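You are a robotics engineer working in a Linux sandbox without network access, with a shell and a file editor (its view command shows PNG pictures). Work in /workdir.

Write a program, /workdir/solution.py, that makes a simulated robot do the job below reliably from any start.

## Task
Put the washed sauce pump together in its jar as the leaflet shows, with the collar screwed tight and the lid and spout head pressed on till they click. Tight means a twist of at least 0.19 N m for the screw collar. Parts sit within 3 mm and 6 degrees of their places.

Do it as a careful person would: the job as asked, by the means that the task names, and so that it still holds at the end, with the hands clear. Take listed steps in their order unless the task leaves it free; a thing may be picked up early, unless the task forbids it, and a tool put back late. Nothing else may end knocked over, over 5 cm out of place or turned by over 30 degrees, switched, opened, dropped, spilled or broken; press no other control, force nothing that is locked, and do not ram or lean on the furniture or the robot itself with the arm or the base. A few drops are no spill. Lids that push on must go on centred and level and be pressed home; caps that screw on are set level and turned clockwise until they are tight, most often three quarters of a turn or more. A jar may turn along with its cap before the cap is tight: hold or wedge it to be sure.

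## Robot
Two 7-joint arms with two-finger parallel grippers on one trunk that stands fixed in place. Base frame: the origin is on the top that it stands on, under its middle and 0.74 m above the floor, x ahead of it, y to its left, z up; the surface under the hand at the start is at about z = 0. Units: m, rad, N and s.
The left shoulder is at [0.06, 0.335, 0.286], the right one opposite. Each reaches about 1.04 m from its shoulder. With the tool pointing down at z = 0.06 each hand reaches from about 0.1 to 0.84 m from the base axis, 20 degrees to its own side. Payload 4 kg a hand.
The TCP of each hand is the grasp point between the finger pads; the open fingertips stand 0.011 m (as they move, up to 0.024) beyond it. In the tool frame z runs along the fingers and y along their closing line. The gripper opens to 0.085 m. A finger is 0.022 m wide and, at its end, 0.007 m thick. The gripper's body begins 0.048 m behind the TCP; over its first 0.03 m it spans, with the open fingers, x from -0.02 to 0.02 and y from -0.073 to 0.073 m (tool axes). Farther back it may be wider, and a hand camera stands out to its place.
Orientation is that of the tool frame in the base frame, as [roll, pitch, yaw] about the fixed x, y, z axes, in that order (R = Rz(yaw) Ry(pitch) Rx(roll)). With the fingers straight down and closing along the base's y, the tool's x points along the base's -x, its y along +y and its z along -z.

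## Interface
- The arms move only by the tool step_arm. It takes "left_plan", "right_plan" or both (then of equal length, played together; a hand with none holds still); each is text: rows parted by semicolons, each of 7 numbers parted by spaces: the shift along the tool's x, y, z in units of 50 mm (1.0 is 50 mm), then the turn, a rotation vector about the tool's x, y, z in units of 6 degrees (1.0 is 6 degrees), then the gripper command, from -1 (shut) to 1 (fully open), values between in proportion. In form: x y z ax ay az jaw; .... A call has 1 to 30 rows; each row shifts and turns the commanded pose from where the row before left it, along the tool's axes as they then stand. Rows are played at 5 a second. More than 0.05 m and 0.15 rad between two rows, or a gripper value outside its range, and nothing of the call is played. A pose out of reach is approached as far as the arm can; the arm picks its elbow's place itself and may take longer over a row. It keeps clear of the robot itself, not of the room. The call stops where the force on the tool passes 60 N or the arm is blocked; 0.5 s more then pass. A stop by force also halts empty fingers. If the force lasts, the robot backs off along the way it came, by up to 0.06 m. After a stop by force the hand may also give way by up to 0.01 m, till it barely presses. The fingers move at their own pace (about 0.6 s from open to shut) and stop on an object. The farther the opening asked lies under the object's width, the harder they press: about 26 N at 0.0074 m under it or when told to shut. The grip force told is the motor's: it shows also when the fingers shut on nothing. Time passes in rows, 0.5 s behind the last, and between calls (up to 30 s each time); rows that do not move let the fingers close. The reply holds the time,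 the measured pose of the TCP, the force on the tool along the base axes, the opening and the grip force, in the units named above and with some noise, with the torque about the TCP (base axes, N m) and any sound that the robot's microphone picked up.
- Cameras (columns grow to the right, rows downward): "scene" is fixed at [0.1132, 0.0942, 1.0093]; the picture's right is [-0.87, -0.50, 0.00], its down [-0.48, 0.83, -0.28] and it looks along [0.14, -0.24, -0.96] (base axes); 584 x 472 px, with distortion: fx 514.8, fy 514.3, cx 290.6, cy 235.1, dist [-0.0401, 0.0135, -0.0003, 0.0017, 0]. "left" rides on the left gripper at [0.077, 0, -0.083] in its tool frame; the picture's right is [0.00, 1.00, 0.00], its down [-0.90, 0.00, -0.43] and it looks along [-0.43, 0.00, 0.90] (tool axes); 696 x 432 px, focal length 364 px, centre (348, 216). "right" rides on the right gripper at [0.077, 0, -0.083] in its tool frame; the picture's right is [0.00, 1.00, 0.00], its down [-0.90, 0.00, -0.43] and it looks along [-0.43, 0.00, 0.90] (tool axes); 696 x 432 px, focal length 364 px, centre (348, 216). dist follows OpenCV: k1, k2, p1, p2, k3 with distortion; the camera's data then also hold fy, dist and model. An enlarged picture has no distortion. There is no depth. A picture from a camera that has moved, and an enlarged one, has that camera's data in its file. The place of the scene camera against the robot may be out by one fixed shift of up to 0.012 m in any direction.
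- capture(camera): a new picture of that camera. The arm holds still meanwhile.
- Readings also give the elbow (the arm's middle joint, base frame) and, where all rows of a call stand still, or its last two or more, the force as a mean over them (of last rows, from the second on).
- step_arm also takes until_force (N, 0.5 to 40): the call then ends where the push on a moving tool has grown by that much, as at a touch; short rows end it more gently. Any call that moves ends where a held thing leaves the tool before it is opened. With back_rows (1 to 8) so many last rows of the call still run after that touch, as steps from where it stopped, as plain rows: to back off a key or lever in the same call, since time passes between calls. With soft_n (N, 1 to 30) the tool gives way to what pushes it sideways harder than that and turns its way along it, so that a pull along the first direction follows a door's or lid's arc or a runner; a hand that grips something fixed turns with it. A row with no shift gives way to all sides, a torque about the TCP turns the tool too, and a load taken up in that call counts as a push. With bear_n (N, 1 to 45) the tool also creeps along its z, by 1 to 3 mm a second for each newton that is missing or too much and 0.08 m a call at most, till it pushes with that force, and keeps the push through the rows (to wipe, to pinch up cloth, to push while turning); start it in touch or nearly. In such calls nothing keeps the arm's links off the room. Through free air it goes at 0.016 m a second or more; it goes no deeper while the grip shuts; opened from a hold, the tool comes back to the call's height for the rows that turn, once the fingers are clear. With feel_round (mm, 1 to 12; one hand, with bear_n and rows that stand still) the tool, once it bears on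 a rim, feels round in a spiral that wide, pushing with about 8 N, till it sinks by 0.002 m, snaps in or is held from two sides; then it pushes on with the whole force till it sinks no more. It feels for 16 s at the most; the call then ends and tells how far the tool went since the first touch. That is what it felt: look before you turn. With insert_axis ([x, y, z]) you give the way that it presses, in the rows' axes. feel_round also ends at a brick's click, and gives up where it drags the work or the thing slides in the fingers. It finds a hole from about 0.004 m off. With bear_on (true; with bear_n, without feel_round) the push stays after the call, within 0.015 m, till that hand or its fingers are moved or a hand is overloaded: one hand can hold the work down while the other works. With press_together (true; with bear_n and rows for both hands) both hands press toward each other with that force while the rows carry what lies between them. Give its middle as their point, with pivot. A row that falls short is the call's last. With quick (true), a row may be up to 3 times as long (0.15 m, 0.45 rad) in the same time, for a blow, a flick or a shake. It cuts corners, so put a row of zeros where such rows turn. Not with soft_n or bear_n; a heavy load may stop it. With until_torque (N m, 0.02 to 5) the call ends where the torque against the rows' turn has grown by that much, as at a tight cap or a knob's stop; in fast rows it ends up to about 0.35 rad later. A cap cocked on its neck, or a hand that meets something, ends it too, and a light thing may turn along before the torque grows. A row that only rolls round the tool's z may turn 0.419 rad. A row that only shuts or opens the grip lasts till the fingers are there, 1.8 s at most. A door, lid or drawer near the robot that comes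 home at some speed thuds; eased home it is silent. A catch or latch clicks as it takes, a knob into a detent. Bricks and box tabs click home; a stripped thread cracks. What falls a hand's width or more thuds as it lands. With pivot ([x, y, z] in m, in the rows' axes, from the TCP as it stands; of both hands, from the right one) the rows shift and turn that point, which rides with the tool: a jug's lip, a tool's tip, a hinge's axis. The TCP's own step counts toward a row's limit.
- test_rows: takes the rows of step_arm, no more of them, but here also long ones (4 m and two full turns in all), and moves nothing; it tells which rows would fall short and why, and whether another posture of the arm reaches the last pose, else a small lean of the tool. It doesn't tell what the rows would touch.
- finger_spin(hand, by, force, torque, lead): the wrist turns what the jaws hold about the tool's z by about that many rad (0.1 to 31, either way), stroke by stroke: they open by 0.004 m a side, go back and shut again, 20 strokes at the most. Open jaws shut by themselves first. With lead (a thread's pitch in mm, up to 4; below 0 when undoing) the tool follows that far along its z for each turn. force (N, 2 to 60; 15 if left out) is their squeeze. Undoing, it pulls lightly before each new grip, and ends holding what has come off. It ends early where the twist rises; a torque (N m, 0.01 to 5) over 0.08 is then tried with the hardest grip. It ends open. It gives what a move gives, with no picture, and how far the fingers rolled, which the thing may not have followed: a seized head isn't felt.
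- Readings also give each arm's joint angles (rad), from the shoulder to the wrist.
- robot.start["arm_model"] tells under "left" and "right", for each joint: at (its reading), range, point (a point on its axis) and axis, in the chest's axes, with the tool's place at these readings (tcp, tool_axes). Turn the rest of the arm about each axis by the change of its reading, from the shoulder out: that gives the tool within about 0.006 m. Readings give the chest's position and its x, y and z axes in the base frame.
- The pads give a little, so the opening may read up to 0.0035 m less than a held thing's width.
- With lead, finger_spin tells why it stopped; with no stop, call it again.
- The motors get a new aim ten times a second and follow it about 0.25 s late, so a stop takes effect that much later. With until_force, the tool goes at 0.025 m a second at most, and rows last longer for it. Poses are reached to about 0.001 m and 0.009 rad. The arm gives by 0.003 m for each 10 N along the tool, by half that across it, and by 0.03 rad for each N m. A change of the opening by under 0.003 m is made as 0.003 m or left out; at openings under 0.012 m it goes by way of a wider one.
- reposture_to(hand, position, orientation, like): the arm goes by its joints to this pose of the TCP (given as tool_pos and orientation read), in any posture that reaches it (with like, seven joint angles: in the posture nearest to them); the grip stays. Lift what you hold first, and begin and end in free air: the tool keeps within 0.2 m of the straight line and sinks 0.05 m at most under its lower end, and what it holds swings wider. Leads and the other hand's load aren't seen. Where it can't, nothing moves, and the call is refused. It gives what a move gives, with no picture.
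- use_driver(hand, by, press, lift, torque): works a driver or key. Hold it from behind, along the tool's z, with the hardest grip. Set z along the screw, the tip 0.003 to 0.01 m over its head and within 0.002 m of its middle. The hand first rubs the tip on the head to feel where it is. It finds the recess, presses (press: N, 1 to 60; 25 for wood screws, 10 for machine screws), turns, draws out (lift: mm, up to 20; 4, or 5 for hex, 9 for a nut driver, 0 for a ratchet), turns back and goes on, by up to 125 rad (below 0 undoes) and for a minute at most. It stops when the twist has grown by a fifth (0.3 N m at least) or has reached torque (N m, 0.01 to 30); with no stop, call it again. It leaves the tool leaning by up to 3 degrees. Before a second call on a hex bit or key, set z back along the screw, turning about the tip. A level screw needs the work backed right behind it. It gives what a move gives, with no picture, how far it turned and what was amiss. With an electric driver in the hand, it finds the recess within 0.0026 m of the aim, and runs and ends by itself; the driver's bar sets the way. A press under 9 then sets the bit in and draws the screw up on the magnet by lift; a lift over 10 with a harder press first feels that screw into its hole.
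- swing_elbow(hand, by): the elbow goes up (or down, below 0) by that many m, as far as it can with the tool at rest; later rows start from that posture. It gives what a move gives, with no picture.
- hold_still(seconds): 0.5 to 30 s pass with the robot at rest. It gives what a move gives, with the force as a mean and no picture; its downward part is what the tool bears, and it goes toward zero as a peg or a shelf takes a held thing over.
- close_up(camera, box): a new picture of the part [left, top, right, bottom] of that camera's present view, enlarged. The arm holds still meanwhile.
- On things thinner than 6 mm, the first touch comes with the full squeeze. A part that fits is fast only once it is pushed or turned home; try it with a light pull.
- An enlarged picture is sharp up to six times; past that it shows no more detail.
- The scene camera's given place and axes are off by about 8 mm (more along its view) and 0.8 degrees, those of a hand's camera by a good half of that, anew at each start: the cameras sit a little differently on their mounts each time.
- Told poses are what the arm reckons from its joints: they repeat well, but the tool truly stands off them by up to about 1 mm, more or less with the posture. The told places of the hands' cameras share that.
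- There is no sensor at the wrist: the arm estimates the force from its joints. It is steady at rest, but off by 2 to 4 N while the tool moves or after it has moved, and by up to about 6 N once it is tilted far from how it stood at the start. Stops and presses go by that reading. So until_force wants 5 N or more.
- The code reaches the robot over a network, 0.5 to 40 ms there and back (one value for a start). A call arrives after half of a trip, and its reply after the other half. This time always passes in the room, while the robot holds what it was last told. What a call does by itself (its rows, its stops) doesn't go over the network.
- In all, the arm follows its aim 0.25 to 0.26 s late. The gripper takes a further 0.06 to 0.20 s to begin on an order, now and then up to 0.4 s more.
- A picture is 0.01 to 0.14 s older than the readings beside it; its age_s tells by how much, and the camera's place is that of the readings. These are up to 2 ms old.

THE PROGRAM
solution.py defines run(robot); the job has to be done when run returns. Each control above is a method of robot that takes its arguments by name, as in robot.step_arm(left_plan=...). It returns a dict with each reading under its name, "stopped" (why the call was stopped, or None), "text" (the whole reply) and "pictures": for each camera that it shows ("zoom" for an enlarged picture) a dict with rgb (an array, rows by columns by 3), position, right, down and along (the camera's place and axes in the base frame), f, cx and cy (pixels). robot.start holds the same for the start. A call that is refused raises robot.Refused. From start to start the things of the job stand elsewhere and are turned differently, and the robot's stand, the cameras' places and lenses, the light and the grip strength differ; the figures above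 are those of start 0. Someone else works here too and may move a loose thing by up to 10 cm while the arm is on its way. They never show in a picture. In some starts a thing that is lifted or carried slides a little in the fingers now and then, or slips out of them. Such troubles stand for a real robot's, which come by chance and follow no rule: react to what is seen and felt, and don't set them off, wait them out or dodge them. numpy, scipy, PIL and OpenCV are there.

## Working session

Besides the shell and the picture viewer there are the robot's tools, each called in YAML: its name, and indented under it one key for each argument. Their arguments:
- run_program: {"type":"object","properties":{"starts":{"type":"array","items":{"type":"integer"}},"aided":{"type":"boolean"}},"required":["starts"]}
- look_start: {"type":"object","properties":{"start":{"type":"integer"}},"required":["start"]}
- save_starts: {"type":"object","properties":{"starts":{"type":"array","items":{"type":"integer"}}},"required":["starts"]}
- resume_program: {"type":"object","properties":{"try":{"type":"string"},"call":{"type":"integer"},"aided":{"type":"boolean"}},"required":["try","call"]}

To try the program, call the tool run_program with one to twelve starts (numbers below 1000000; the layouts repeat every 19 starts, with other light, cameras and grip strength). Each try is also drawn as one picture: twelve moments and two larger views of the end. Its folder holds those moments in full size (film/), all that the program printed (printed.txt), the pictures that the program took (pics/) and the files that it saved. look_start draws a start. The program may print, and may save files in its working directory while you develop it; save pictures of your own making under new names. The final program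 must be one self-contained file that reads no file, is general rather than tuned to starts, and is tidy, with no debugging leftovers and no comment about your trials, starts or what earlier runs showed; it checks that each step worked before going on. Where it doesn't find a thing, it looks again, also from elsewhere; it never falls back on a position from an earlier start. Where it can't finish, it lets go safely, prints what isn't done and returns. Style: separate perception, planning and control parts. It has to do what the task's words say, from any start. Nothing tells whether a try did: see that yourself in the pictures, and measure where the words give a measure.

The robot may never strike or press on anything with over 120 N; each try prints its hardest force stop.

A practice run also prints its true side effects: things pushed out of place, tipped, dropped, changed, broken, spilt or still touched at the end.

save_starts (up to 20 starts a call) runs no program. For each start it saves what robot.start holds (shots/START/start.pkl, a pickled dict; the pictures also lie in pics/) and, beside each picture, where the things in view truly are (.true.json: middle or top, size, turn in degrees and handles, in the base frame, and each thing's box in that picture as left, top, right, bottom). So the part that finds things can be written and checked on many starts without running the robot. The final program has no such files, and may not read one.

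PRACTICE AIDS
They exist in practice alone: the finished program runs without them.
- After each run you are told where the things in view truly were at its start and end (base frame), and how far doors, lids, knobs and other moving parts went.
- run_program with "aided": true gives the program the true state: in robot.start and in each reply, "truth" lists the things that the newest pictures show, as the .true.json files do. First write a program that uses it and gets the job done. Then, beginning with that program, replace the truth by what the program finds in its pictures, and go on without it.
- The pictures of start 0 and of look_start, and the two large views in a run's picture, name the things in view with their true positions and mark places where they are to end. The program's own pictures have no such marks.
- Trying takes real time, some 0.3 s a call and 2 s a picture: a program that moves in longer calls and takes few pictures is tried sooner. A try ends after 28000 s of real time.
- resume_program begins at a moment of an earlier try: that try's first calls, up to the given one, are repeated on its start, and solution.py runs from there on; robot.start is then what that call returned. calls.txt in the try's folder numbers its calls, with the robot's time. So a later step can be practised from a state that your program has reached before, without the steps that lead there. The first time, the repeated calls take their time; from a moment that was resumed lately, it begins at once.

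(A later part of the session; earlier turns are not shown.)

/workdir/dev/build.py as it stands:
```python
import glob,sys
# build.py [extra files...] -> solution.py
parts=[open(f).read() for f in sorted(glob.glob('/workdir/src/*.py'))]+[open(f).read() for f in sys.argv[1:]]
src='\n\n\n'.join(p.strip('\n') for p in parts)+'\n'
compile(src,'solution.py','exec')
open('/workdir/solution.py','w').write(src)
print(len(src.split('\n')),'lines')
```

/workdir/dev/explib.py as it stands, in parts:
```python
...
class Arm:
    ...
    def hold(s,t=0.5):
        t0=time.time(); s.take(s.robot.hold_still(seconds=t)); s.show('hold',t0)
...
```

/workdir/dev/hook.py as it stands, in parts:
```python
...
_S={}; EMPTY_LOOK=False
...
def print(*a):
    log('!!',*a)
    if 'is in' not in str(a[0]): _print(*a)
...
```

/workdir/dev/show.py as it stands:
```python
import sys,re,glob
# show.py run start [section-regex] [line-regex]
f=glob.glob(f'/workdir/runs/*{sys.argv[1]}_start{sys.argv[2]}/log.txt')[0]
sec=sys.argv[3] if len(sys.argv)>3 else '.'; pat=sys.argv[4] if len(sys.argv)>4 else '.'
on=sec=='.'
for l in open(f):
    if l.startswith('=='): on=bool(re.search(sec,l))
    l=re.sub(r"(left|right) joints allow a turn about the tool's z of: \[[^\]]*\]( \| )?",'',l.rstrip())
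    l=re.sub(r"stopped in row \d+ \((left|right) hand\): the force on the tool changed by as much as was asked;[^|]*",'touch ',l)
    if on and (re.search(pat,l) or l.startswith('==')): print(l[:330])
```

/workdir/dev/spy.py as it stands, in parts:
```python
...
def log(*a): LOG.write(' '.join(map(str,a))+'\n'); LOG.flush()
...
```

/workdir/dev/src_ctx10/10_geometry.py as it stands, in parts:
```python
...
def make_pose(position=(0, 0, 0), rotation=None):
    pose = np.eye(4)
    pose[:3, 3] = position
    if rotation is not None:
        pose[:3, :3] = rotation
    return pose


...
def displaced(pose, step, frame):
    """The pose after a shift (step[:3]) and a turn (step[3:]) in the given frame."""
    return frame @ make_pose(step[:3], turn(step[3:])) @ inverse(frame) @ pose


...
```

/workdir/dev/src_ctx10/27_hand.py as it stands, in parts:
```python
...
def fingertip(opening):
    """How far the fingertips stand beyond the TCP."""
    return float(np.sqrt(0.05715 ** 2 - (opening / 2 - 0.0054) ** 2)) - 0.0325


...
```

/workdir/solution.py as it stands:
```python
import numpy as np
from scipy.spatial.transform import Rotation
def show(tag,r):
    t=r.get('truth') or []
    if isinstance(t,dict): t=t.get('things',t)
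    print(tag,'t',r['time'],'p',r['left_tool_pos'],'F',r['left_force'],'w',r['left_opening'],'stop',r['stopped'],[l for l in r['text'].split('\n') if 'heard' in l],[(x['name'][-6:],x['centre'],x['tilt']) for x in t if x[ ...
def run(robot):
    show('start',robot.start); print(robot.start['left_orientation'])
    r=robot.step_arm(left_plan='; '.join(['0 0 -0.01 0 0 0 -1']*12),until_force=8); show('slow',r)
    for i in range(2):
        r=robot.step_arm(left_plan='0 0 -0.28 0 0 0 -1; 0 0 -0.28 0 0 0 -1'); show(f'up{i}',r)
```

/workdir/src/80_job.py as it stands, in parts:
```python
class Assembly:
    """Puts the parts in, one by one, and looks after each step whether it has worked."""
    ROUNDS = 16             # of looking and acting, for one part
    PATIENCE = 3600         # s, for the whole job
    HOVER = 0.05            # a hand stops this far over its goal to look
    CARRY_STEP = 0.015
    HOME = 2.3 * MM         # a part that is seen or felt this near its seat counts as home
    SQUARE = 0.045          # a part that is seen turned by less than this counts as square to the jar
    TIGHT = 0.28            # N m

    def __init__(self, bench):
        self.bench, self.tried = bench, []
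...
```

```bash
cd /workdir && sed -i 's/PATIENCE = 3600 /PATIENCE = 4500 /' src/80_job.py && grep -h "\*\* slid" runs/0[23]*/log.txt | awk '$0 !~ /tilt (1[0-9][0-9]|[2-9][0-9]) /' | sed 's/ *\*\* slid //' | awk '{print}' | grep -v "tilt [0-9]* [0-9][0-9]" | awk '{n[$1]++; if(n[$1]<=7) print}' | cut -c1-80 | sort | head -70; sed -n 60,120p dev/hook.py | cut -c1-200
```

```text
ball [ 0.3  0.8 -2.2] tilt 2 2 Fz -1.4 z 0.2159
ball [ 0.5 -0.9 -1.6] tilt 1 1 Fz 1.3 z 0.1772
ball [-0.2 -0.6 -2.1] tilt 1 1 Fz -0.6 z 0.2148
ball [-0.3  0.2 -1.9] tilt 1 2 Fz 0.1 z 0.2111
ball [-0.3  0.3 -2. ] tilt 1 1 Fz 1.7 z 0.2161
ball [-0.5 -0.2 -2. ] tilt 2 2 Fz 0.0 z 0.2158
ball [-0.8  0.  -1.8] tilt 1 1 Fz 1.0 z 0.2154
barrel [ 0.4  0.3 -0.4] tilt 16 0 Fz -0.4 z 0.1145
barrel [ 0.4  0.4 -2.1] tilt 0 0 Fz 0.6 z 0.1541
barrel [ 0.4 -0.2 -0.2] tilt 3 0 Fz -0.4 z 0.1077
barrel [ 0.5 -1.1  0.8] tilt 16 1 Fz -3.5 z 0.1141
barrel [-0.5 -0.6  0.7] tilt 16 1 Fz 1.3 z 0.129
barrel [-0.6  0.6  7.7] tilt 0 1 Fz -1.8 z 0.3074
barrel [-0.7  0.8  0.2] tilt 19 1 Fz 0.4 z 0.0876
bush [ 0.6  0.4 -0.3] tilt 2 0 Fz 0.3 z 0.2367
bush [ 0.6  1.7 -0.5] tilt 1 1 Fz -1.5 z 0.2726
bush [ 1.3 -0.2 -2.9] tilt 0 2 Fz 0.3 z 0.2711
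bush [-0.2  0.1 -0.4] tilt 2 0 Fz 0.2 z 0.2327
bush [-0.5 -0.6  0.2] tilt 2 0 Fz -1.8 z 0.2382
bush [0.1 0.7 0.3] tilt 5 0 Fz 0.2 z 0.0613
bush [0.6 0.2 0.5] tilt 9 0 Fz -2.8 z 0.0593
collar [ -0.5  -0.7 -10.2] tilt 3 1 Fz 4.7 z 0.1321
collar [ 1.5 -0.1 -0.1] tilt 0 3 Fz -2.3 z 0.3003
collar [-0.4 -0.5 -0.4] tilt 2 0 Fz -0.7 z 0.1704
collar [0.1 0.9 1.4] tilt 0 2 Fz -2.6 z 0.2848
lid [ 0.7  0.1 -0.5] tilt 4 1 Fz -0.6 z 0.2119
lid [-0.1  0.7 -0.4] tilt 0 3 Fz -1.0 z 0.1371
lid [-0.2 -0.3 -2. ] tilt 0 0 Fz 18.0 z 0.1305
lid [-0.4  0.4 -0.6] tilt 3 0 Fz -1.1 z 0.1545
lid [-0.5  0.4  0.3] tilt 8 4 Fz -0.2 z 0.2121
lid [-0.5  0.5 -2.6] tilt 0 0 Fz 18.5 z 0.1298
lid [-1.  -0.1 -2.4] tilt 0 0 Fz 17.2 z 0.1303
plunger [ 0.   0.1 -0.7] tilt 12 0 Fz 1.9 z 0.1176
plunger [ 0.  -0.1  0.2] tilt 5 0 Fz 0.6 z 0.0859
plunger [-0.2 -0.1 -1. ] tilt 8 0 Fz -0.9 z 0.1015
plunger [-0.2 -0.3  1.9] tilt 0 0 Fz 0.0 z 0.2426
plunger [-0.4 -0.5  2.6] tilt 0 0 Fz 1.6 z 0.2901
plunger [-0.8 -0.2 -0. ] tilt 5 1 Fz -1.2 z 0.1014
plunger [1.4 0.  4.1] tilt 0 0 Fz -0.7 z 0.2887
ring [-0.8 -0.3 -2.4] tilt 0 1 Fz 0.3 z 0.2726
spout [ 0.4 -0.5  0.9] tilt 12 0 Fz -2.0 z 0.2409
spout [ 0.8 -1.1 -0.2] tilt 3 1 Fz -1.8 z 0.2455
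spout [ 1.9  0.  -0.5] tilt 0 1 Fz 1.0 z 0.2354
spout [-0.   1.4  1.4] tilt 0 2 Fz -1.7 z 0.2817
spout [-0.1  0.8  0. ] tilt 0 3 Fz 0.1 z 0.2472
spout [-0.5  0.9  0.5] tilt 0 2 Fz -0.2 z 0.2459
spout [-0.5  1.1  1.4] tilt 0 3 Fz -2.2 z 0.2808
spring [ 0.5 -0.1  0.3] tilt 3 1 Fz -1.3 z 0.2439
spring [ 0.9 -0.  -0.1] tilt 18 0 Fz 0.4 z 0.1045
spring [ 1.4  1.3 -0.1] tilt 0 0 Fz -0.6 z 0.2532
spring [-0.6 -0.4  0.2] tilt 0 2 Fz 0.6 z 0.1626
spring [-6.   0.5  1.6] tilt 0 3 Fz 3.3 z 0.0527
spring [0.2 0.2 0.2] tilt 5 0 Fz 1.0 z 0.0923
def _past(self,view):
    view.pic=_S['robot'].npic; view.opening=self.arm.opening; view.tt=self.cameras[self.side].table_tint; v=_pf(self,view)
    if abs(view.focal-self.cameras[self.side].lens.focal)<1: _keep('wide',None,v,None,None,dict(_S['robot'].T))
    return v
Bench.past_fingers=_past
_inst=Assembly.install
def _install(self,part):
    log('==',part.name,f'real {_time.time()-_S["t0"]:.0f} cpu {_time.process_time():.0f}'); _S['robot'].watch=[part.name]; _S['asm']=self
    if part.name=='ball' and EMPTY_LOOK:
        keep=self.bench.poses.get('ball'); self.bench.poses['ball']=self.bench.poses['barrel']; log('EMPTY',self.bench.look_along_axis(part,self.arm.roll) is not None); self.bench.poses['ball']=keep
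    return _inst(self,part)
Assembly.install=_install
_press=Assembly.press
def _pr(self,part,force):
    h=_press(self,part,force); log(f'   F felt {part.name} force {force} off {(h-part.home)*1e3:.1f}'); return h
Assembly.press=_pr
_print=print
def print(*a):
    log('!!',*a)
    if 'is in' not in str(a[0]): _print(*a)
_run=run
def run(robot):
    _S['robot']=R=Spy(robot); _S['t0']=_time.time(); log('== survey')
    try: _run(R)
    except Exception: _print(traceback.format_exc()[-900:]); log(traceback.format_exc())
    log('== end',f'real {_time.time()-_S["t0"]:.0f} cpu {_time.process_time():.0f}')
    pickle.dump(_recs,open('fits.pkl','wb'))
```

```bash
cd /workdir && cat > dev/slide.py <<'E'
# ---- test only: pretends that the part has slid unseen after the last look ----
_srng=[None]; _lowered=set(); _err_of={}
_mh=Assembly.measure_hold
def _bad_hold(self,part):
    _mh(self,part)
    if _srng[0] is None: _srng[0]=np.random.default_rng(int(abs(_S['robot'].start['left_tool_pos'][0])*1e5))
    rng=_srng[0]
    if part.name in _lowered or (part.covers and part.name in _err_of): return
    if part.name not in _err_of: _err_of[part.name]=(rng.uniform(2.5,8)*MM*(0.4 if part.name=='ball' else 1),rng.uniform(-.05,.05)); log('!! TEST SLIDE',part.name,np.round(_err_of[part.name],4))
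    d,a=_err_of[part.name]
    pads=make_pose((fingertip(self.grasp.width)-PAD)*UP)
    self.hold=displaced(self.hold@make_pose(d*UP),(0,0,0,0,a,0),pads)
Assembly.measure_hold=_bad_hold
_lw=Assembly.lower
def _lower(self,part,tool):
    _lowered.add(part.name); r=_lw(self,part,tool); log('   F lower',part.name,r); return r
Assembly.lower=_lower
E
python3 dev/build.py dev/spy.py dev/hook.py dev/slide.py; awk 'length>120 {print FILENAME": "FNR}' src/*.py
```

```text
2152 lines
```

run_program:
  starts: [69,70,71,72,73,74]
  aided: true

```text
start 69: the program ran to its end; ended at 1503 s after 780 calls; force stops 0; side effects: none; picture: runs/044_start69/film.png
truly, at the start (base frame, m): sauce jar middle [0.457, 0.086, 0.05], turned -3.0 degrees; pump barrel middle [0.385, -0.377, 0.061], turned 55.0 degrees; valve ball middle [0.448, -0.327, 0.009], turned 109.0 degrees; pump spring middle [0.319, 0.141, 0.029], turned -136.0 degrees; pump plunger middle [0.293, -0.173, 0.048], turned 34.0 degrees; guide bush middle [0.383, -0.134, 0.009], turned -9.0 degrees; portion ring middle [0.474, -0.116, 0.008], turned -107.0 degrees; jar lid middle [0.232, 0.274, 0.017], turned -3.0 degrees; screw collar middle [0.307, 0.388, 0.018], turned -167.0 degrees; spout head middle [0.397, 0.241, 0.016], turned -141.0 degrees; leaflet middle [0.665, 0.047, 0.133], turned -88.0 degrees; ball rest middle [0.309, -0.085, 0.01], turned -90.0 degrees
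truly, at the end (base frame, m): sauce jar middle [0.457, 0.086, 0.05], turned -3.0 degrees; pump plunger middle [0.457, 0.086, 0.146], turned 31.0 degrees; portion ring middle [0.458, 0.085, 0.158], turned -74.0 degrees; jar lid middle [0.457, 0.086, 0.109], turned -4.0 degrees; screw collar middle [0.457, 0.086, 0.132], turned 136.0 degrees; spout head middle [0.455, 0.05, 0.196], turned -4.0 degrees
spring: it does not go onto the barrel
collar: it has caught on the jar
collar: it is no longer where it was seen
collar: the lid is not where it was

start 70: the program ran to its end; ended at 1138 s after 564 calls; force stops 0; side effects: none; picture: runs/044_start70/film.png
truly, at the start (base frame, m): sauce jar middle [0.421, 0.108, 0.05], turned -24.0 degrees; pump barrel middle [0.545, -0.114, 0.061], turned 156.0 degrees; valve ball middle [0.511, 0.245, 0.009], turned 27.0 degrees; pump spring middle [0.232, 0.082, 0.029], turned 15.0 degrees; pump plunger middle [0.53, -0.181, 0.048], turned -174.0 degrees; guide bush middle [0.202, -0.192, 0.009], turned 73.0 degrees; portion ring middle [0.395, -0.182, 0.008], turned -153.0 degrees; jar lid middle [0.345, 0.299, 0.017], turned -87.0 degrees; screw collar middle [0.211, 0.404, 0.018], turned -10.0 degrees; spout head middle [0.399, 0.436, 0.016], turned -132.0 degrees; ball rest middle [0.309, -0.035, 0.01], turned -90.0 degrees; leaflet middle [0.651, 0.202, 0.133], turned -86.0 degrees
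truly, at the end (base frame, m): sauce jar middle [0.422, 0.108, 0.05], turned -24.0 degrees; portion ring middle [0.421, 0.107, 0.158], turned -124.0 degrees; jar lid middle [0.422, 0.108, 0.109], turned -114.0 degrees; screw collar middle [0.422, 0.108, 0.132], turned -68.0 degrees; spout head middle [0.406, 0.075, 0.196], turned -26.0 degrees

start 71: the program ran to its end; ended at 1234 s after 639 calls; force stops 0; side effects: none; picture: runs/044_start71/film.png
truly, at the start (base frame, m): sauce jar middle [0.373, 0.006, 0.05], turned -106.0 degrees; pump barrel middle [0.534, -0.05, 0.061], turned -59.0 degrees; valve ball middle [0.26, -0.317, 0.009], turned 60.0 degrees; pump spring middle [0.23, -0.077, 0.029], turned -23.0 degrees; pump plunger middle [0.152, -0.083, 0.048], turned 56.0 degrees; guide bush middle [0.495, -0.301, 0.009], turned 118.0 degrees; portion ring middle [0.363, -0.39, 0.008], turned 131.0 degrees; jar lid middle [0.312, 0.233, 0.017], turned -95.0 degrees; screw collar middle [0.444, 0.402, 0.018], turned 87.0 degrees; spout head middle [0.483, 0.272, 0.016], turned -156.0 degrees; ball rest middle [0.309, -0.135, 0.01], turned -90.0 degrees; leaflet middle [0.688, 0.005, 0.133], turned -90.0 degrees
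truly, at the end (base frame, m): sauce jar middle [0.373, 0.006, 0.05], turned -106.0 degrees; portion ring middle [0.374, 0.006, 0.158], turned -169.0 degrees; jar lid middle [0.373, 0.006, 0.109], turned -106.0 degrees; screw collar middle [0.373, 0.006, 0.132], turned 24.0 degrees; spout head middle [0.339, 0.016, 0.196], turned -106.0 degrees
lid: stopped in row 5 (left hand): the held thing left the tool; the commanded pose is now the measured one

start 72: the program ran to its end; ended at 1143 s after 576 calls; force stops 0; side effects: none; picture: runs/044_start72/film.png
truly, at the start (base frame, m): sauce jar middle [0.289, 0.047, 0.05], turned -177.0 degrees; pump barrel middle [0.339, -0.096, 0.061], turned -116.0 degrees; valve ball middle [0.272, -0.285, 0.009], turned 125.0 degrees; pump spring middle [0.394, -0.301, 0.029], turned -119.0 degrees; pump plunger middle [0.396, -0.247, 0.048], turned 54.0 degrees; guide bush middle [0.422, -0.123, 0.009], turned -12.0 degrees; portion ring middle [0.227, -0.175, 0.008], turned -168.0 degrees; jar lid middle [0.42, 0.35, 0.017], turned 84.0 degrees; screw collar middle [0.233, 0.261, 0.018], turned -3.0 degrees; spout head middle [0.445, 0.067, 0.016], turned 30.0 degrees; leaflet middle [0.619, 0.053, 0.133], turned -87.0 degrees; ball rest middle [0.259, -0.085, 0.01], turned -90.0 degrees
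truly, at the end (base frame, m): sauce jar middle [0.289, 0.047, 0.05], turned -177.0 degrees; pump plunger middle [0.289, 0.047, 0.146], turned 87.0 degrees; portion ring middle [0.289, 0.047, 0.158], turned -138.0 degrees; jar lid middle [0.289, 0.047, 0.109], turned 3.0 degrees; screw collar middle [0.289, 0.047, 0.132], turned -32.0 degrees; spout head middle [0.286, 0.083, 0.196], turned -176.0 degrees

start 73: the program ran to its end; ended at 1575 s after 767 calls; force stops 0; side effects: none; picture: runs/044_start73/film.png
truly, at the start (base frame, m): sauce jar middle [0.412, 0.029, 0.05], turned -36.0 degrees; pump barrel middle [0.141, 0.025, 0.061], turned -170.0 degrees; valve ball middle [0.452, -0.24, 0.009], turned -103.0 degrees; pump spring middle [0.262, 0.007, 0.029], turned 86.0 degrees; pump plunger middle [0.195, -0.13, 0.048], turned 84.0 degrees; portion ring middle [0.437, -0.308, 0.008], turned 47.0 degrees; jar lid middle [0.431, 0.393, 0.017], turned 3.0 degrees; screw collar middle [0.296, 0.236, 0.018], turned 107.0 degrees; spout head middle [0.193, 0.17, 0.016], turned -44.0 degrees; leaflet middle [0.649, -0.039, 0.133], turned -93.0 degrees; ball rest middle [0.309, -0.135, 0.01], turned -90.0 degrees
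truly, at the end (base frame, m): sauce jar middle [0.412, 0.029, 0.05], turned -36.0 degrees; portion ring middle [0.413, 0.029, 0.158], turned 79.0 degrees; jar lid middle [0.412, 0.029, 0.109], turned -36.0 degrees; screw collar middle [0.412, 0.029, 0.132], turned 109.0 degrees; spout head middle [0.391, 0.0, 0.196], turned -36.0 degrees
plunger: stopped in row 6 (left hand): the held thing left the tool; the commanded pose is now the measured one
plunger: the arm finds no way there
plunger: the arm finds no way there
spout: it is no longer where it was seen

start 74: the program ran to its end; ended at 1152 s after 585 calls; force stops 0; side effects: none; picture: runs/044_start74/film.png
truly, at the start (base frame, m): sauce jar middle [0.363, 0.127, 0.05], turned -156.0 degrees; pump barrel middle [0.497, -0.033, 0.061], turned 18.0 degrees; valve ball middle [0.232, 0.195, 0.009], turned -68.0 degrees; pump spring middle [0.35, -0.355, 0.029], turned 26.0 degrees; pump plunger middle [0.386, -0.014, 0.048], turned 35.0 degrees; guide bush middle [0.193, -0.067, 0.009], turned -179.0 degrees; portion ring middle [0.51, 0.08, 0.008], turned 55.0 degrees; jar lid middle [0.465, 0.345, 0.017], turned 170.0 degrees; screw collar middle [0.519, 0.195, 0.018], turned -59.0 degrees; spout head middle [0.202, 0.36, 0.016], turned -56.0 degrees; ball rest middle [0.309, -0.085, 0.01], turned -90.0 degrees; leaflet middle [0.68, 0.04, 0.133], turned -91.0 degrees
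truly, at the end (base frame, m): sauce jar middle [0.363, 0.127, 0.05], turned -156.0 degrees; pump plunger middle [0.363, 0.127, 0.146], turned 34.0 degrees; portion ring middle [0.363, 0.127, 0.158], turned 56.0 degrees; jar lid middle [0.363, 0.127, 0.109], turned 113.0 degrees; screw collar middle [0.363, 0.127, 0.132], turned -85.0 degrees; spout head middle [0.349, 0.16, 0.196], turned -157.0 degrees
```

```bash
cd /workdir && export OMP_NUM_THREADS=1; python3 dev/show.py 044 69 collar | grep -v " hold \|F rate" | cut -c1-215 | sed -n 14,75p
```

```text
   F fit_resting collar pic 473 sup 0.67 d -0.1 0.2 0.4 err -0.3 0.1 0.7 tilt 0.1/0 cpu 0.2
  474 step l t909.8 p 306.9 387.1 41.0 F -1.0 -2.3 0.9 Tz -0.090 w 76.4 g 0  collar:307 388 18 y-167 t0
  475 step l t911.8 p 306.9 387.0 41.1 F -0.8 -2.5 1.1 Tz -0.080 w 56.4 g 42  collar:308 387 18 y-166 t0
  477 step l t919.5 p 391.2 216.3 284.7 F -1.1 -0.5 -0.6 Tz -0.110 w 56.4 g 42  collar:392 216 262 y162 t0
  478 step l t922.9 p 455.7 85.8 284.3 F -0.9 0.2 -0.4 Tz -0.100 w 56.4 g 43  collar:456 85 262 y137 t0
   F fit_held collar pic 480 sup 0.67 d -0.3 -0.6 0.6 err 0.2 0.7 0.8 tilt 0.5/0 cpu 0.4
!! TEST SLIDE collar [0.0051 0.0228]
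   F fit_resting lid pic 481 sup 0.78 d 0.2 -0.0 0.2 err -0.4 -0.1 0.2 tilt 0.1/0 dyaw -0.4 cpu 0.6
      ** slid collar [-0.6 -0.4 -0.9] tilt 0 2 Fz 0.0 z 0.2792
  482 step l t926.0 p 456.1 85.8 279.2 F -0.7 -1.0 0.0 Tz -0.080 w 56.4 g 42  collar:456 86 257 y137 t2
   F fit_held collar pic 484 sup 0.66 d -0.2 0.1 -5.1 err 0.2 0.3 0.3 tilt 1.4/2 cpu 0.3
   F fit_resting lid pic 485 sup 0.77 d 0.2 -0.3 0.1 err -0.2 -0.5 0.1 tilt 0.1/0 dyaw -0.4 cpu 0.6
  486 step l t929.4 p 456.4 85.1 244.4 F -1.7 -1.7 0.2 Tz -0.010 w 56.4 g 42  collar:456 85 222 y137 t2
  487 step l t935.3 p 456.4 84.5 166.5 F -0.6 -1.8 0.2 Tz -0.170 w 56.4 g 43 {'until_force': 8} collar:457 85 144 y137 t2
  489 step l t937.1 p 456.6 85.3 165.2 F -1.3 -1.1 -0.7 Tz -0.150 w 56.4 g 43  collar:457 86 143 y137 t2
  491 step l t938.9 p 456.5 85.3 165.7 F 0.7 -0.6 -1.1 Tz -0.070 w 56.4 g 43  collar:457 86 143 y137 t2
      ** slid collar [ 0.4 -0.6  0.5] tilt 2 0 Fz -0.8 z 0.1637
  492 step l t940.0 p 456.3 85.6 163.7 F -2.2 -0.5 -0.8 Tz -0.150 w 56.4 g 42 {'until_force': 8} collar:457 86 141 y137 t0 STOP touch heard: pop
   F lower collar False
  493 step l t941.6 p 456.8 85.7 165.0 F -0.2 0.5 -1.3 Tz -0.080 w 56.4 g 42 {'until_force': 8} collar:457 86 142 y137 t0 STOP touch
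  494 step l t942.5 p 456.7 85.7 165.0 F -0.2 0.7 0.5 Tz -0.100 w 56.4 g 42 {'until_force': 20} collar:457 86 142 y137 t0
  495 step l t944.3 p 455.7 84.8 163.1 F -1.8 -1.5 -0.6 Tz -0.090 w 76.0 g 0  collar:457 86 142 y137 t0
  496 step l t945.6 p 455.7 84.8 216.4 F -0.4 -0.6 -1.5 Tz -0.150 w 76.0 g 0  collar:457 86 142 y137 t0
!! collar: it has caught on the jar
  497 step l t947.1 p 455.9 85.2 319.9 F -0.5 -0.5 -0.8 Tz -0.170 w 76.0 g 0  collar:457 86 142 y137 t0
  498 repo l t948.9 p 456.4 85.4 320.2 F 0.3 -1.2 -2.4 Tz -0.170 w 76.0 g 0  collar:457 86 142 y137 t0
   F fit_resting lid pic 500 sup 0.74 d -0.3 -0.0 0.6 err -0.5 -0.5 -0.4 tilt 0.1/0 dyaw -0.5 cpu 0.5
  501 repo l t951.2 p 456.4 85.5 319.9 F 0.2 -1.6 -2.2 Tz -0.150 w 76.0 g 0  collar:457 86 142 y137 t0
  502 step l t952.4 p 456.2 85.7 254.0 F -0.7 -1.1 -0.2 Tz -0.160 w 76.0 g 0  collar:457 86 142 y137 t0
  503 step l t954.1 p 456.1 85.8 253.8 F -0.4 -1.8 -0.2 Tz -0.200 w 85.2 g 0  collar:457 86 142 y137 t0
   F fit_threaded collar pic 505 sup 0.70 d 0.3 0.5 10.6 err -0.3 -0.1 0.6 tilt 0.1/0 cpu 0.5
  506 step l t957.6 p 456.1 85.8 253.8 F -0.3 -1.9 -0.2 Tz -0.210 w 72.0 g 0  collar:457 86 142 y137 t0
  507 step l t958.9 p 455.7 86.3 320.4 F -2.2 -2.1 -1.5 Tz -0.070 w 72.0 g 0  collar:457 86 142 y137 t0
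  508 repo l t959.6 p 456.6 86.7 320.1 F -1.8 -2.4 -1.3 Tz -0.120 w 72.0 g 0  collar:457 86 142 y137 t0
  509 step l t961.0 p 456.7 86.3 200.4 F -0.6 -0.9 -0.9 Tz -0.190 w 72.0 g 0  collar:457 86 142 y137 t0
  510 step l t963.1 p 457.0 86.6 164.5 F -0.7 -1.2 -0.3 Tz -0.080 w 72.0 g 0 {'until_force': 10} collar:457 86 142 y137 t0
  512 step l t964.9 p 456.1 85.7 164.6 F -0.9 -0.8 -0.2 Tz -0.080 w 72.0 g 0  collar:457 86 142 y137 t0
  514 step l t966.6 p 455.9 85.7 164.6 F -0.7 -1.1 -0.7 Tz -0.060 w 72.0 g 0  collar:457 86 142 y137 t0
  515 fing l t1030.0 p 456.9 86.2 160.1 F -1.3 -0.5 -1.1 Tz 0.000 w 71.6 g 0 ELBOW y 0.36 j -0.07 0.78 -1.06 1.64 0.72 1.16 3.02 {'by': 20, 'force': 20, 'torque': 0.25, 'lead': 3.0} collar:457 86 135 y-72 t0  finger
      ** moved lid [0.457, 0.086, 0.11] -4.0 0 -> [0.457, 0.086, 0.11] -2.0 0
  516 fing l t1055.6 p 456.4 86.0 160.2 F -2.1 0.1 -0.3 Tz -0.080 w 71.6 g 0 {'by': 20, 'force': 20, 'torque': 0.25, 'lead': 3.0} collar:457 86 133 y139 t0 STOP the twist at the wrist rose to the torque asked for fi
  517 step l t1057.9 p 456.6 85.9 160.0 F -1.8 -0.3 -1.0 Tz -0.080 w 71.6 g 0  collar:457 86 133 y139 t0
  518 step l t1059.9 p 456.7 85.9 160.3 F -1.8 -1.7 0.1 Tz -0.120 w 58.0 g 43  collar:457 86 133 y139 t0
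  519 step l t1061.2 p 456.7 85.8 160.3 F -1.1 -0.7 -0.8 Tz -0.050 w 58.0 g 43  collar:457 86 133 y138 t0
  520 step l t1062.5 p 456.7 85.8 160.3 F -1.1 -1.3 -0.8 Tz -0.010 w 58.0 g 43  collar:457 86 133 y137 t0
  521 step l t1063.9 p 456.7 85.9 160.3 F -1.2 -1.8 -0.6 Tz 0.250 w 58.0 g 42  collar:457 86 133 y137 t0
  522 step l t1065.2 p 456.7 85.9 160.3 F 0.7 -1.5 -0.8 Tz 0.320 w 58.0 g 43  collar:457 86 133 y136 t0
  523 step l t1066.5 p 456.7 85.9 160.3 F -0.1 -2.0 -0.6 Tz 0.800 w 58.0 g 43  collar:457 86 133 y136 t0
  524 step l t1068.5 p 456.7 85.9 160.2 F -0.8 -2.4 -1.2 Tz -0.120 w 72.4 g 0  collar:457 86 133 y136 t0
  525 step l t1069.8 p 456.5 85.7 210.4 F -1.5 -0.6 -1.1 Tz -0.160 w 72.4 g 0  collar:457 86 133 y136 t0
  526 step l t1071.7 p 456.5 85.7 210.3 F -1.5 -0.6 -1.3 Tz -0.150 w 32.4 g 0  collar:457 86 133 y136 t0
  527 step l t1073.1 p 456.5 85.9 320.5 F 0.1 -1.6 -1.9 Tz -0.110 w 32.4 g 0  collar:457 86 133 y136 t0
  528 repo l t1075.3 p 456.2 86.3 320.0 F -1.2 -2.5 -0.9 Tz -0.160 w 32.4 g 0  collar:457 86 133 y136 t0
  529 step l t1076.6 p 456.7 86.5 199.2 F -1.2 -2.2 -0.4 Tz -0.050 w 32.4 g 0  collar:457 86 133 y136 t0
  530 step l t1077.3 p 456.6 86.5 199.6 F -0.7 -2.3 -1.1 Tz -0.080 w 32.4 g 0 {'until_force': 10} collar:457 86 133 y136 t0
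  531 step l t1078.3 p 456.6 86.4 189.5 F -1.3 -2.1 -0.5 Tz -0.140 w 32.4 g 0 {'until_force': 8} collar:457 86 133 y136 t0
  532 step l t1081.5 p 457.0 85.9 174.8 F -1.0 0.2 1.5 Tz -0.020 w 29.2 g 0 {'until_force': 15} collar:457 86 133 y136 t0 STOP touch
  533 step l t1083.2 p 456.4 86.9 319.0 F -1.1 -1.3 -2.2 Tz -0.110 w 32.0 g 0  collar:457 86 133 y136 t0
   F felt collar force 15 off 1.1
  534 step l t1084.8 p 456.4 86.8 318.7 F -1.0 -1.4 -2.2 Tz -0.090 w 32.0 g 0  collar:457 86 133 y136 t0
  535 repo l t1085.5 p 456.8 86.3 320.3 F -1.1 -2.5 -0.9 Tz -0.080 w 32.0 g 0  collar:457 86 133 y136 t0
  536 step l t1086.9 p 456.8 86.1 199.7 F -1.1 -1.5 -0.6 Tz -0.100 w 32.0 g 0  collar:457 86 133 y136 t0
```

```bash
cd /workdir && export OMP_NUM_THREADS=1; python3 dev/show.py 044 73 plunger | grep -v " hold \|F rate" | cut -c1-200 | grep -B6 -A4 "no way" | head -40; grep -h "F lower\|TEST SLIDE spring" runs/044_start*/log.txt | awk '{print $3,$4}' | sort | uniq -c
```

```text
  356 repo r t716.9 p 234.4 -137.0 319.9 F -2.6 -2.0 1.3 Tz -0.060 w 38.1 g 0  plunger:129 -138 10 y97 t95
   F fit_loose plunger pic 358 sup 0.60 d 0.3 2.8 -0.2 err 0.9 2.0 -0.6 tilt 95.1/95 cpu 1.9
   F plan_righting plunger left pitch 0.78/0.88 cost 1.27 open 0.032 to [ 0.2184 -0.1177  0.0721] cpu 0.9
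  360 repo r t726.2 p 330.1 -440.3 379.8 F -2.6 -0.7 -0.6 Tz 0.210 w 38.1 g 0  plunger:129 -138 10 y97 t95
  361 step l t727.8 p 330.0 440.0 380.1 F 0.1 -0.7 1.3 Tz -0.140 w 32.1 g 0  plunger:129 -138 10 y97 t95
  363 repo l t730.9 p 330.1 200.0 380.0 F 1.5 0.5 1.9 Tz -0.160 w 32.1 g 0  plunger:129 -138 10 y97 t95
!! plunger: the arm finds no way there
  365 repo l t734.0 p 412.5 28.1 320.1 F -0.2 0.3 0.8 Tz -0.170 w 32.1 g 0  plunger:129 -138 10 y97 t95
   F fit_resting lid pic 367 sup 0.80 d 0.4 0.6 -0.8 err 0.9 -0.0 -0.8 tilt 0.1/0 dyaw -0.2 cpu 0.6
  368 repo l t739.2 p 329.7 439.8 380.1 F 2.4 -1.9 0.2 Tz -0.270 w 32.1 g 0  plunger:129 -138 10 y97 t95
  369 repo r t743.5 p 138.6 -134.8 320.4 F -1.2 -0.8 0.1 Tz 0.060 w 38.1 g 0  plunger:129 -138 10 y97 t95
--
  385 repo r t782.9 p 63.1 -140.1 320.4 F -3.1 -1.0 -0.6 Tz 0.150 w 38.1 g 0  plunger:129 -138 10 y97 t95
   F fit_loose plunger pic 387 sup 0.61 d -20.0 4.7 0.0 err 1.2 1.3 -0.4 tilt 95.0/95 cpu 5.2
   F plan_righting plunger left pitch 0.78/0.88 cost 1.69 open 0.032 to [ 0.2071 -0.103   0.0722] cpu 0.9
  389 repo r t799.8 p 329.9 -440.4 380.5 F -1.6 -1.4 -0.4 Tz 0.100 w 38.1 g 0  plunger:129 -138 10 y97 t95
  390 step l t801.4 p 330.0 439.7 380.0 F 2.6 -1.7 0.0 Tz -0.290 w 32.1 g 0  plunger:129 -138 10 y97 t95
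  392 repo l t804.5 p 330.5 200.1 379.8 F 0.8 1.6 -0.6 Tz -0.170 w 32.1 g 0  plunger:129 -138 10 y97 t95
!! plunger: the arm finds no way there
  394 repo l t807.7 p 413.0 28.2 319.7 F 0.8 0.7 0.4 Tz -0.220 w 32.1 g 0  plunger:129 -138 10 y97 t95
   F fit_resting lid pic 396 sup 0.79 d -0.3 0.0 -0.8 err 0.6 -0.0 -0.8 tilt 0.1/0 dyaw -0.2 cpu 0.5
  397 repo l t812.8 p 329.7 439.7 380.2 F 0.0 2.3 0.3 Tz -0.170 w 32.1 g 0  plunger:129 -138 10 y97 t95
  398 repo r t817.4 p 138.7 -135.1 319.5 F -1.0 -1.4 0.5 Tz 0.070 w 38.1 g 0  plunger:129 -138 10 y97 t95
      6 SLIDE spring
      6 ball True
      1 barrel False
      6 barrel True
      6 bush True
      3 collar False
      5 collar True
      5 lid False
      6 lid True
      6 plunger True
      6 ring True
      3 spout False
      6 spout True
      4 spring False
      6 spring True
```

```bash
cd /workdir && export OMP_NUM_THREADS=1; python3 dev/show.py 044 69 collar | grep -v " hold \|F rate" | cut -c1-200 | sed -n 76,170p | grep -v "repo\|step l.* 3[12][0-9]\.[0-9] F"; echo; python3 dev/show.py 044 69 '.' 'heard' | cut -c1-220
```

```text
  537 step l t1087.6 p 456.6 86.4 199.4 F -1.7 -2.3 -1.1 Tz -0.100 w 32.0 g 0 {'until_force': 10} collar:457 86 133 y136 t0
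  538 step l t1088.6 p 456.7 86.4 189.4 F -0.8 -1.4 -0.3 Tz 0.030 w 32.0 g 0 {'until_force': 8} collar:457 86 133 y136 t0
  539 step l t1095.6 p 457.7 85.7 173.6 F -4.1 1.1 24.8 Tz -0.060 w 30.8 g 8 {'until_force': 40} collar:457 86 132 y136 t0
   F felt collar force 40 off -0.1
   F plan_insertion collar left pitch 0.00/0.00 cost 0.00 open 0.076 to [0.4564 0.0855 0.2141] cpu 0.1
  543 step l t1106.5 p 456.5 86.2 214.3 F -1.9 -1.6 -0.5 Tz -0.030 w 76.4 g 0  collar:457 86 132 y136 t0
   F fit_resting collar pic 545 sup 0.23 d 2.8 -1.1 -0.0 err 2.5 -1.2 10.6 tilt 0.2/0 cpu 0.2
!! collar: it is no longer where it was seen
   F fit_resting lid pic 549 sup 0.72 d 0.2 -0.2 -0.1 err -0.4 -0.7 -0.1 tilt 0.1/0 dyaw -0.2 cpu 0.6
  551 step l t1113.8 p 456.3 86.0 253.6 F -1.3 -0.6 0.1 Tz -0.120 w 76.4 g 0  collar:457 86 132 y136 t0
  552 step l t1115.5 p 456.2 86.0 253.6 F -1.1 -1.5 0.0 Tz -0.060 w 85.2 g 0  collar:457 86 132 y136 t0
   F fit_threaded collar pic 554 sup 0.68 d 0.2 0.7 0.3 err -0.2 -0.0 0.3 tilt 0.3/0 cpu 0.5
  555 step l t1118.8 p 456.2 86.0 253.5 F -1.0 -1.3 -0.1 Tz -0.090 w 72.4 g 0  collar:457 86 132 y136 t0
  558 step l t1122.0 p 456.9 86.1 200.3 F -0.3 -2.0 -0.9 Tz -0.130 w 72.4 g 0  collar:457 86 132 y136 t0
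  559 step l t1124.6 p 456.8 86.5 153.8 F -0.2 -1.5 -0.6 Tz -0.080 w 72.4 g 0 {'until_force': 10} collar:457 86 132 y136 t0
  561 step l t1126.3 p 456.0 86.3 154.0 F -1.6 -0.7 -0.9 Tz -0.050 w 72.4 g 0  collar:457 86 132 y136 t0
  563 step l t1128.1 p 456.7 85.4 153.7 F -0.4 -1.3 -1.6 Tz -0.060 w 72.4 g 0  collar:457 86 132 y136 t0
      ** moved lid [0.457, 0.086, 0.109] -4.0 0 -> [0.457, 0.086, 0.109] -2.0 0
  564 fing l t1139.6 p 456.9 86.0 155.6 F -1.2 -1.1 -1.9 Tz -0.070 w 72.0 g 0 {'by': 20, 'force': 20, 'torque': 0.25, 'lead': 3.0} collar:457 86 132 y139 t0 STOP the twist at the wrist rose to the tor
  565 step l t1142.0 p 457.1 86.4 155.5 F -1.1 -1.8 -1.0 Tz -0.100 w 72.0 g 0  collar:457 86 132 y139 t0
  566 step l t1143.7 p 457.1 86.1 155.8 F -0.9 -1.0 -1.0 Tz -0.170 w 57.6 g 43  collar:457 86 132 y139 t0
  567 step l t1145.0 p 457.1 86.1 155.8 F -1.5 -2.4 -0.8 Tz -0.100 w 57.6 g 43  collar:457 86 132 y138 t0
  568 step l t1146.3 p 457.1 86.0 155.8 F -1.4 -2.2 0.0 Tz -0.100 w 57.6 g 43  collar:457 86 132 y137 t0
  569 step l t1147.7 p 457.1 86.1 155.8 F -2.3 -2.0 0.0 Tz 0.170 w 57.6 g 43  collar:457 86 132 y137 t0
  570 step l t1149.0 p 457.1 86.1 155.8 F -1.8 -1.2 -0.3 Tz 0.140 w 57.6 g 42  collar:457 86 132 y136 t0
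  571 step l t1150.3 p 457.1 86.1 155.8 F -2.0 -2.1 0.1 Tz 0.510 w 57.6 g 43  collar:457 86 132 y136 t0
  572 step l t1152.1 p 457.0 86.2 155.7 F -1.0 -1.1 0.2 Tz -0.120 w 72.4 g 0  collar:457 86 132 y136 t0
  573 step l t1153.4 p 456.9 85.9 205.9 F -1.6 -2.3 -1.3 Tz -0.180 w 72.4 g 0  collar:457 86 132 y136 t0
  574 step l t1155.4 p 456.9 85.9 205.7 F -2.0 -2.7 -0.9 Tz -0.200 w 32.4 g 0  collar:457 86 132 y136 t0
  577 step l t1159.8 p 457.0 86.0 199.3 F -1.4 -2.8 -0.6 Tz -0.200 w 32.4 g 0  collar:457 86 132 y136 t0
  578 step l t1161.0 p 456.9 85.7 188.3 F -1.1 -2.0 0.5 Tz 0.000 w 32.4 g 0 {'until_force': 10} collar:457 86 132 y136 t0
  579 step l t1162.0 p 457.0 85.9 178.2 F -1.4 -1.7 -0.2 Tz 0.040 w 32.4 g 0 {'until_force': 8} collar:457 86 132 y136 t0
  580 step l t1164.0 p 456.6 85.6 173.1 F -4.0 0.2 12.5 Tz -0.060 w 32.8 g 1 {'until_force': 15} collar:457 86 132 y136 t0
   F felt collar force 15 off -0.6
  584 step l t1169.5 p 457.0 85.8 199.9 F -1.5 -1.8 -0.4 Tz 0.050 w 32.4 g 0  collar:457 86 132 y136 t0
  585 step l t1170.6 p 457.2 85.8 188.2 F -1.3 -2.4 0.6 Tz -0.010 w 32.4 g 0 {'until_force': 10} collar:457 86 132 y136 t0
  586 step l t1171.7 p 457.1 86.0 178.3 F -0.8 -2.8 -1.1 Tz -0.010 w 32.4 g 0 {'until_force': 8} collar:457 86 132 y136 t0
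  587 step l t1177.5 p 457.1 85.4 173.5 F -1.6 -1.9 0.3 Tz -0.110 w 32.0 g 1 {'until_force': 40} collar:457 86 132 y136 t0 STOP touch
   F felt collar force 40 off -0.2
   F plan_insertion collar left pitch 0.00/0.00 cost 0.76 open 0.076 to [0.4566 0.0853 0.2142] cpu 0.1
  591 step l t1188.7 p 457.1 85.6 205.1 F -1.2 -2.2 0.0 Tz -0.050 w 76.0 g 0  collar:457 86 132 y136 t0
   F fit_resting collar pic 593 sup 0.53 d 0.4 0.3 0.2 err 0.1 0.3 0.5 tilt 0.3/0 cpu 0.2
  594 step l t1190.8 p 457.4 86.2 200.2 F -0.5 -1.8 0.6 Tz -0.040 w 76.0 g 0  collar:457 86 132 y136 t0
  595 step l t1193.3 p 457.3 86.7 155.0 F -0.5 -2.4 -0.6 Tz -0.100 w 76.0 g 0 {'until_force': 10} collar:457 86 132 y136 t0
   F fit_resting collar pic 597 sup 0.67 d 0.1 0.4 -0.0 err 0.2 0.7 0.5 tilt 0.2/0 cpu 0.2
  598 step l t1195.3 p 457.2 86.6 155.4 F -0.5 -2.5 -0.4 Tz -0.090 w 76.0 g 0  collar:457 86 132 y136 t0
  599 step l t1197.3 p 456.9 86.1 155.7 F -0.8 -2.0 -0.6 Tz -0.090 w 58.0 g 43  collar:457 86 132 y136 t0
      ** moved barrel [0.457, 0.086, 0.075] 111.0 0 -> [0.457, 0.086, 0.08] 111.0 0
      ** moved spring [0.457, 0.086, 0.069] -129.0 0 -> [0.457, 0.086, 0.074] -129.0 0
      ** moved plunger [0.457, 0.086, 0.146] 32.0 0 -> [0.456, 0.086, 0.151] 32.0 0
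      ** moved bush [0.457, 0.086, 0.137] -10.0 0 -> [0.456, 0.087, 0.142] -10.0 0
      ** moved lid [0.457, 0.086, 0.109] -4.0 0 -> [0.457, 0.086, 0.114] -4.0 0
  601 step l t1201.2 p 456.5 86.6 161.0 F -1.5 -2.0 -3.1 Tz -0.180 w 58.0 g 43 {'until_force': 8} collar:457 86 137 y136 t0
      ** moved barrel [0.457, 0.086, 0.08] 111.0 0 -> [0.456, 0.085, 0.206] 111.0 0
      ** moved spring [0.457, 0.086, 0.074] -129.0 0 -> [0.456, 0.085, 0.2] -129.0 0
      ** moved plunger [0.456, 0.086, 0.151] 32.0 0 -> [0.456, 0.085, 0.277] 33.0 0
      ** moved bush [0.456, 0.087, 0.142] -10.0 0 -> [0.456, 0.085, 0.267] -10.0 0
      ** moved lid [0.457, 0.086, 0.114] -4.0 0 -> [0.456, 0.085, 0.24] -4.0 0
  602 step l t1203.8 p 456.1 84.8 286.3 F -1.0 -1.8 -2.9 Tz -0.150 w 58.0 g 43  collar:456 85 263 y137 t0
   F fit_held collar pic 604 sup 0.54 d 0.0 -0.4 -0.0 err 0.6 0.2 0.1 tilt 0.3/0 cpu 0.3
   F fit_resting lid pic 605 sup 0.22 d 3.3 -0.2 0.0 err 3.9 0.0 -130.0 tilt 0.0/0 dyaw 0.1 cpu 0.5
!! collar: the lid is not where it was
      ** moved barrel [0.456, 0.085, 0.205] 111.0 0 -> [0.456, 0.085, 0.212] 111.0 0
      ** moved spring [0.456, 0.085, 0.199] -129.0 0 -> [0.456, 0.085, 0.206] -129.0 0
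      ** moved plunger [0.456, 0.085, 0.276] 33.0 0 -> [0.456, 0.085, 0.283] 33.0 0
      ** moved bush [0.456, 0.085, 0.267] -10.0 0 -> [0.456, 0.085, 0.274] -10.0 0
      ** moved lid [0.456, 0.085, 0.239] -4.0 0 -> [0.456, 0.085, 0.246] -4.0 0
  606 step l t1208.7 p 456.2 85.4 292.7 F -0.8 -1.8 -4.5 Tz -0.110 w 58.0 g 42 {'until_force': 8} collar:456 85 269 y137 t0
      ** moved barrel [0.456, 0.085, 0.212] 111.0 0 -> [0.457, 0.086, 0.242] 111.0 0
      ** moved spring [0.456, 0.085, 0.206] -129.0 0 -> [0.457, 0.086, 0.236] -129.0 0
      ** moved plunger [0.456, 0.085, 0.283] 33.0 0 -> [0.457, 0.086, 0.313] 32.0 0
      ** moved bush [0.456, 0.085, 0.274] -10.0 0 -> [0.457, 0.086, 0.303] -10.0 0
      ** moved lid [0.456, 0.085, 0.246] -4.0 0 -> [0.457, 0.086, 0.276] -4.0 0
      ** moved barrel [0.457, 0.086, 0.242] 111.0 0 -> [0.457, 0.086, 0.12] 111.0 0
      ** moved spring [0.457, 0.086, 0.236] -129.0 0 -> [0.457, 0.086, 0.114] -129.0 0
      ** moved plunger [0.457, 0.086, 0.313] 32.0 0 -> [0.457, 0.086, 0.191] 32.0 0
      ** moved bush [0.457, 0.086, 0.303] -10.0 0 -> [0.457, 0.086, 0.181] -10.0 0
      ** moved lid [0.457, 0.086, 0.276] -4.0 0 -> [0.457, 0.086, 0.154] -4.0 0

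== survey
== lid real 284 cpu 70
  161 step l t385.4 p 463.3 86.2 134.1 F -5.3 6.0 17.4 Tz -0.330 w 44.0 g 42 {'until_force': 22} lid:457 86 109 y-3 t0  heard: snap
== barrel real 368 cpu 85
== ball real 414 cpu 95
  255 step r t546.0 p 457.9 86.3 163.3 F 0.3 0.9 0.3 Tz -0.060 w 38.0 g 0  ball:458 86 29 y154 t6  heard: thud
== spring real 442 cpu 98
== plunger real 549 cpu 116
== bush real 589 cpu 122
== collar real 628 cpu 128
  492 step l t940.0 p 456.3 85.6 163.7 F -2.2 -0.5 -0.8 Tz -0.150 w 56.4 g 42 {'until_force': 8} collar:457 86 141 y137 t0 STOP touch heard: pop
  654 step l t1292.6 p 457.4 84.4 173.5 F -11.2 2.5 37.6 Tz -0.010 w 30.8 g 7 {'until_force': 40} collar:457 86 132 y136 t0  heard: snap
== ring real 909 cpu 145
== spout real 952 cpu 150
  758 step l t1467.2 p 456.5 81.7 217.8 F -1.7 -0.7 12.3 Tz -0.010 w 37.2 g 43 {'until_force': 22} spout:455 49 195 y-4 t1  heard: snap
== end real 1037 cpu 160
```

```bash
cd /workdir && grep -l "heard:.*pop" runs/*/log.txt; grep -h "heard:.*pop" runs/*/log.txt | cut -c1-200 | head -20; ls runs/*/log.txt | wc -l; cat > solution.py <<'E'
import numpy as np
def show(tag,r):
    t=r.get('truth') or []
    if isinstance(t,dict): t=t.get('things',t)
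    print(tag,'p',r['left_tool_pos'],'F',r['left_force'],'stop',bool(r['stopped']),[l for l in r['text'].split('\n') if 'heard' in l],[(x['name'][-6:],x['centre'][2],x['tilt'],x['yaw']) for x in t if x['name'] in('jar lid','sauce jar')])
    return 'snap' in r['text']
def run(robot):
    show('start',robot.start)
    for lift in (0,2,4,7,12,20,40):
        if lift: show(f'up{lift}',robot.step_arm(left_plan='; '.join([f'0 0 {-lift/500} 0 0 0 -1']*10+['0 0 0 0 0 0 -1']*2)))
        if lift>7: robot.step_arm(left_plan='; '.join([f'0 0 {(lift-7)/500} 0 0 0 -1']*10))
        r=robot.step_arm(left_plan='; '.join(['0 0 0.02 0 0 0 -1']*25),until_force=28)
        if show('down',r): break
E
```

```text
runs/009_start10/log.txt
runs/009_start2/log.txt
runs/009_start5/log.txt
runs/012_start1/log.txt
runs/020_start33/log.txt
runs/030_start44/log.txt
runs/036_start63/log.txt
runs/044_start69/log.txt
  56 step r t107.1 p 242.6 -22.5 187.0 F -0.2 -7.4 6.9 Tz 0.130 w 17.6 g 31  ball:242 -23 170 y-53 t1  right joints allow a turn about the tool's z of: [3.142, -4.363] | heard: pop
  56 step r t100.7 p 369.0 8.8 189.3 F -1.5 -7.8 10.8 Tz 0.230 w 17.8 g 34  ball:370 9 172 y172 t0  right joints allow a turn about the tool's z of: [4.014, -4.014] | heard: pop
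  64 step r t107.0 p 368.0 2.3 214.4 F -0.1 -1.0 0.1 Tz 0.100 w 37.7 g 0  ball:421 62 116 y-79 t64 jar:368 10 50 y172 t0  right joints allow a turn about the tool's z of: [4.014, -4.189] | heard: pop
  55 step r t102.8 p 330.5 123.4 186.6 F -2.3 -2.8 3.0 Tz -0.090 w 17.9 g 26  ball:330 123 169 y41 t1  right joints allow a turn about the tool's z of: [3.84, -3.84] | heard: pop
  16 step l t354.3 p 277.3 47.2 147.1 F 1.0 0.6 -0.3 Tz 1.050 w 56.0 g 39  collar:277 47 132 y104 t0 jar:277 47 50 y79 t0 lid:277 47 109 y168 t0  left joints allow a turn about the tool's z of: [4.538
  409 step l t828.4 p 370.8 11.4 284.7 F -0.3 1.5 -4.9 Tz -0.120 w 55.9 g 25  collar:370 12 261 y15 t1  heard: pop
  1316 step l t3814.2 p 221.0 72.6 155.4 F -2.2 -1.5 0.7 Tz 0.200 w 56.1 g 40  collar:221 73 132 y130 t0  heard: pop
  430 step l t883.7 p 221.0 73.9 163.6 F -0.7 1.2 0.7 Tz -0.130 w 56.0 g 39 {'until_force': 8} collar:221 73 141 y152 t0 STOP touch heard: pop
  492 step l t940.0 p 456.3 85.6 163.7 F -2.2 -0.5 -0.8 Tz -0.150 w 56.4 g 42 {'until_force': 8} collar:457 86 141 y137 t0 STOP touch heard: pop
121
```

resume_program:
  try: "044_start69"
  call: 599
  aided: true

```text
start 69: the program ran to its end; ended at 1207 s after 3 calls; force stops 0; side effects: pump collar is still touched; picture: runs/045_start69/film.png
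truly, at the start (base frame, m): sauce jar middle [0.457, 0.086, 0.05], turned -3.0 degrees; pump barrel middle [0.385, -0.377, 0.061], turned 55.0 degrees; valve ball middle [0.448, -0.327, 0.009], turned 109.0 degrees; pump spring middle [0.319, 0.141, 0.029], turned -136.0 degrees; pump plunger middle [0.293, -0.173, 0.048], turned 34.0 degrees; guide bush middle [0.383, -0.134, 0.009], turned -9.0 degrees; portion ring middle [0.474, -0.116, 0.008], turned -107.0 degrees; jar lid middle [0.232, 0.274, 0.017], turned -3.0 degrees; screw collar middle [0.307, 0.388, 0.018], turned -167.0 degrees; spout head middle [0.397, 0.241, 0.016], turned -141.0 degrees; leaflet middle [0.665, 0.047, 0.133], turned -88.0 degrees; ball rest middle [0.309, -0.085, 0.01], turned -90.0 degrees
truly, at the end (base frame, m): sauce jar middle [0.457, 0.086, 0.05], turned -3.0 degrees; pump spring middle [0.457, 0.086, 0.069], turned -129.0 degrees; guide bush middle [0.457, 0.086, 0.137], turned -10.0 degrees; portion ring middle [0.474, -0.116, 0.008], turned -107.0 degrees; screw collar middle [0.457, 0.086, 0.132], turned 136.0 degrees; spout head middle [0.397, 0.241, 0.016], turned -141.0 degrees; leaflet middle [0.665, 0.047, 0.133], turned -88.0 degrees; ball rest middle [0.309, -0.085, 0.01], turned -90.0 degrees
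start p [0.4571, 0.0862, 0.1559] F [-0.8, -2.0, -0.6] stop False [] [('ce jar', 0.05, 0, -3.0), ('ar lid', 0.109, 0, -4.0)]
down p [0.457, 0.0864, 0.1559] F [-1.3, -0.5, 0.0] stop True [] [('ce jar', 0.05, 0, -3.0), ('ar lid', 0.109, 0, -4.0)]
up2 p [0.4569, 0.0863, 0.157] F [-1.6, -1.2, -3.4] stop False [] [('ce jar', 0.05, 0, -3.0), ('ar lid', 0.11, 0, -4.0)]
down p [0.4569, 0.0863, 0.1559] F [-1.5, -1.2, 0.5] stop True ['heard: snap'] [('ce jar', 0.05, 0, -3.0), ('ar lid', 0.109, 0, -4.0)]
```

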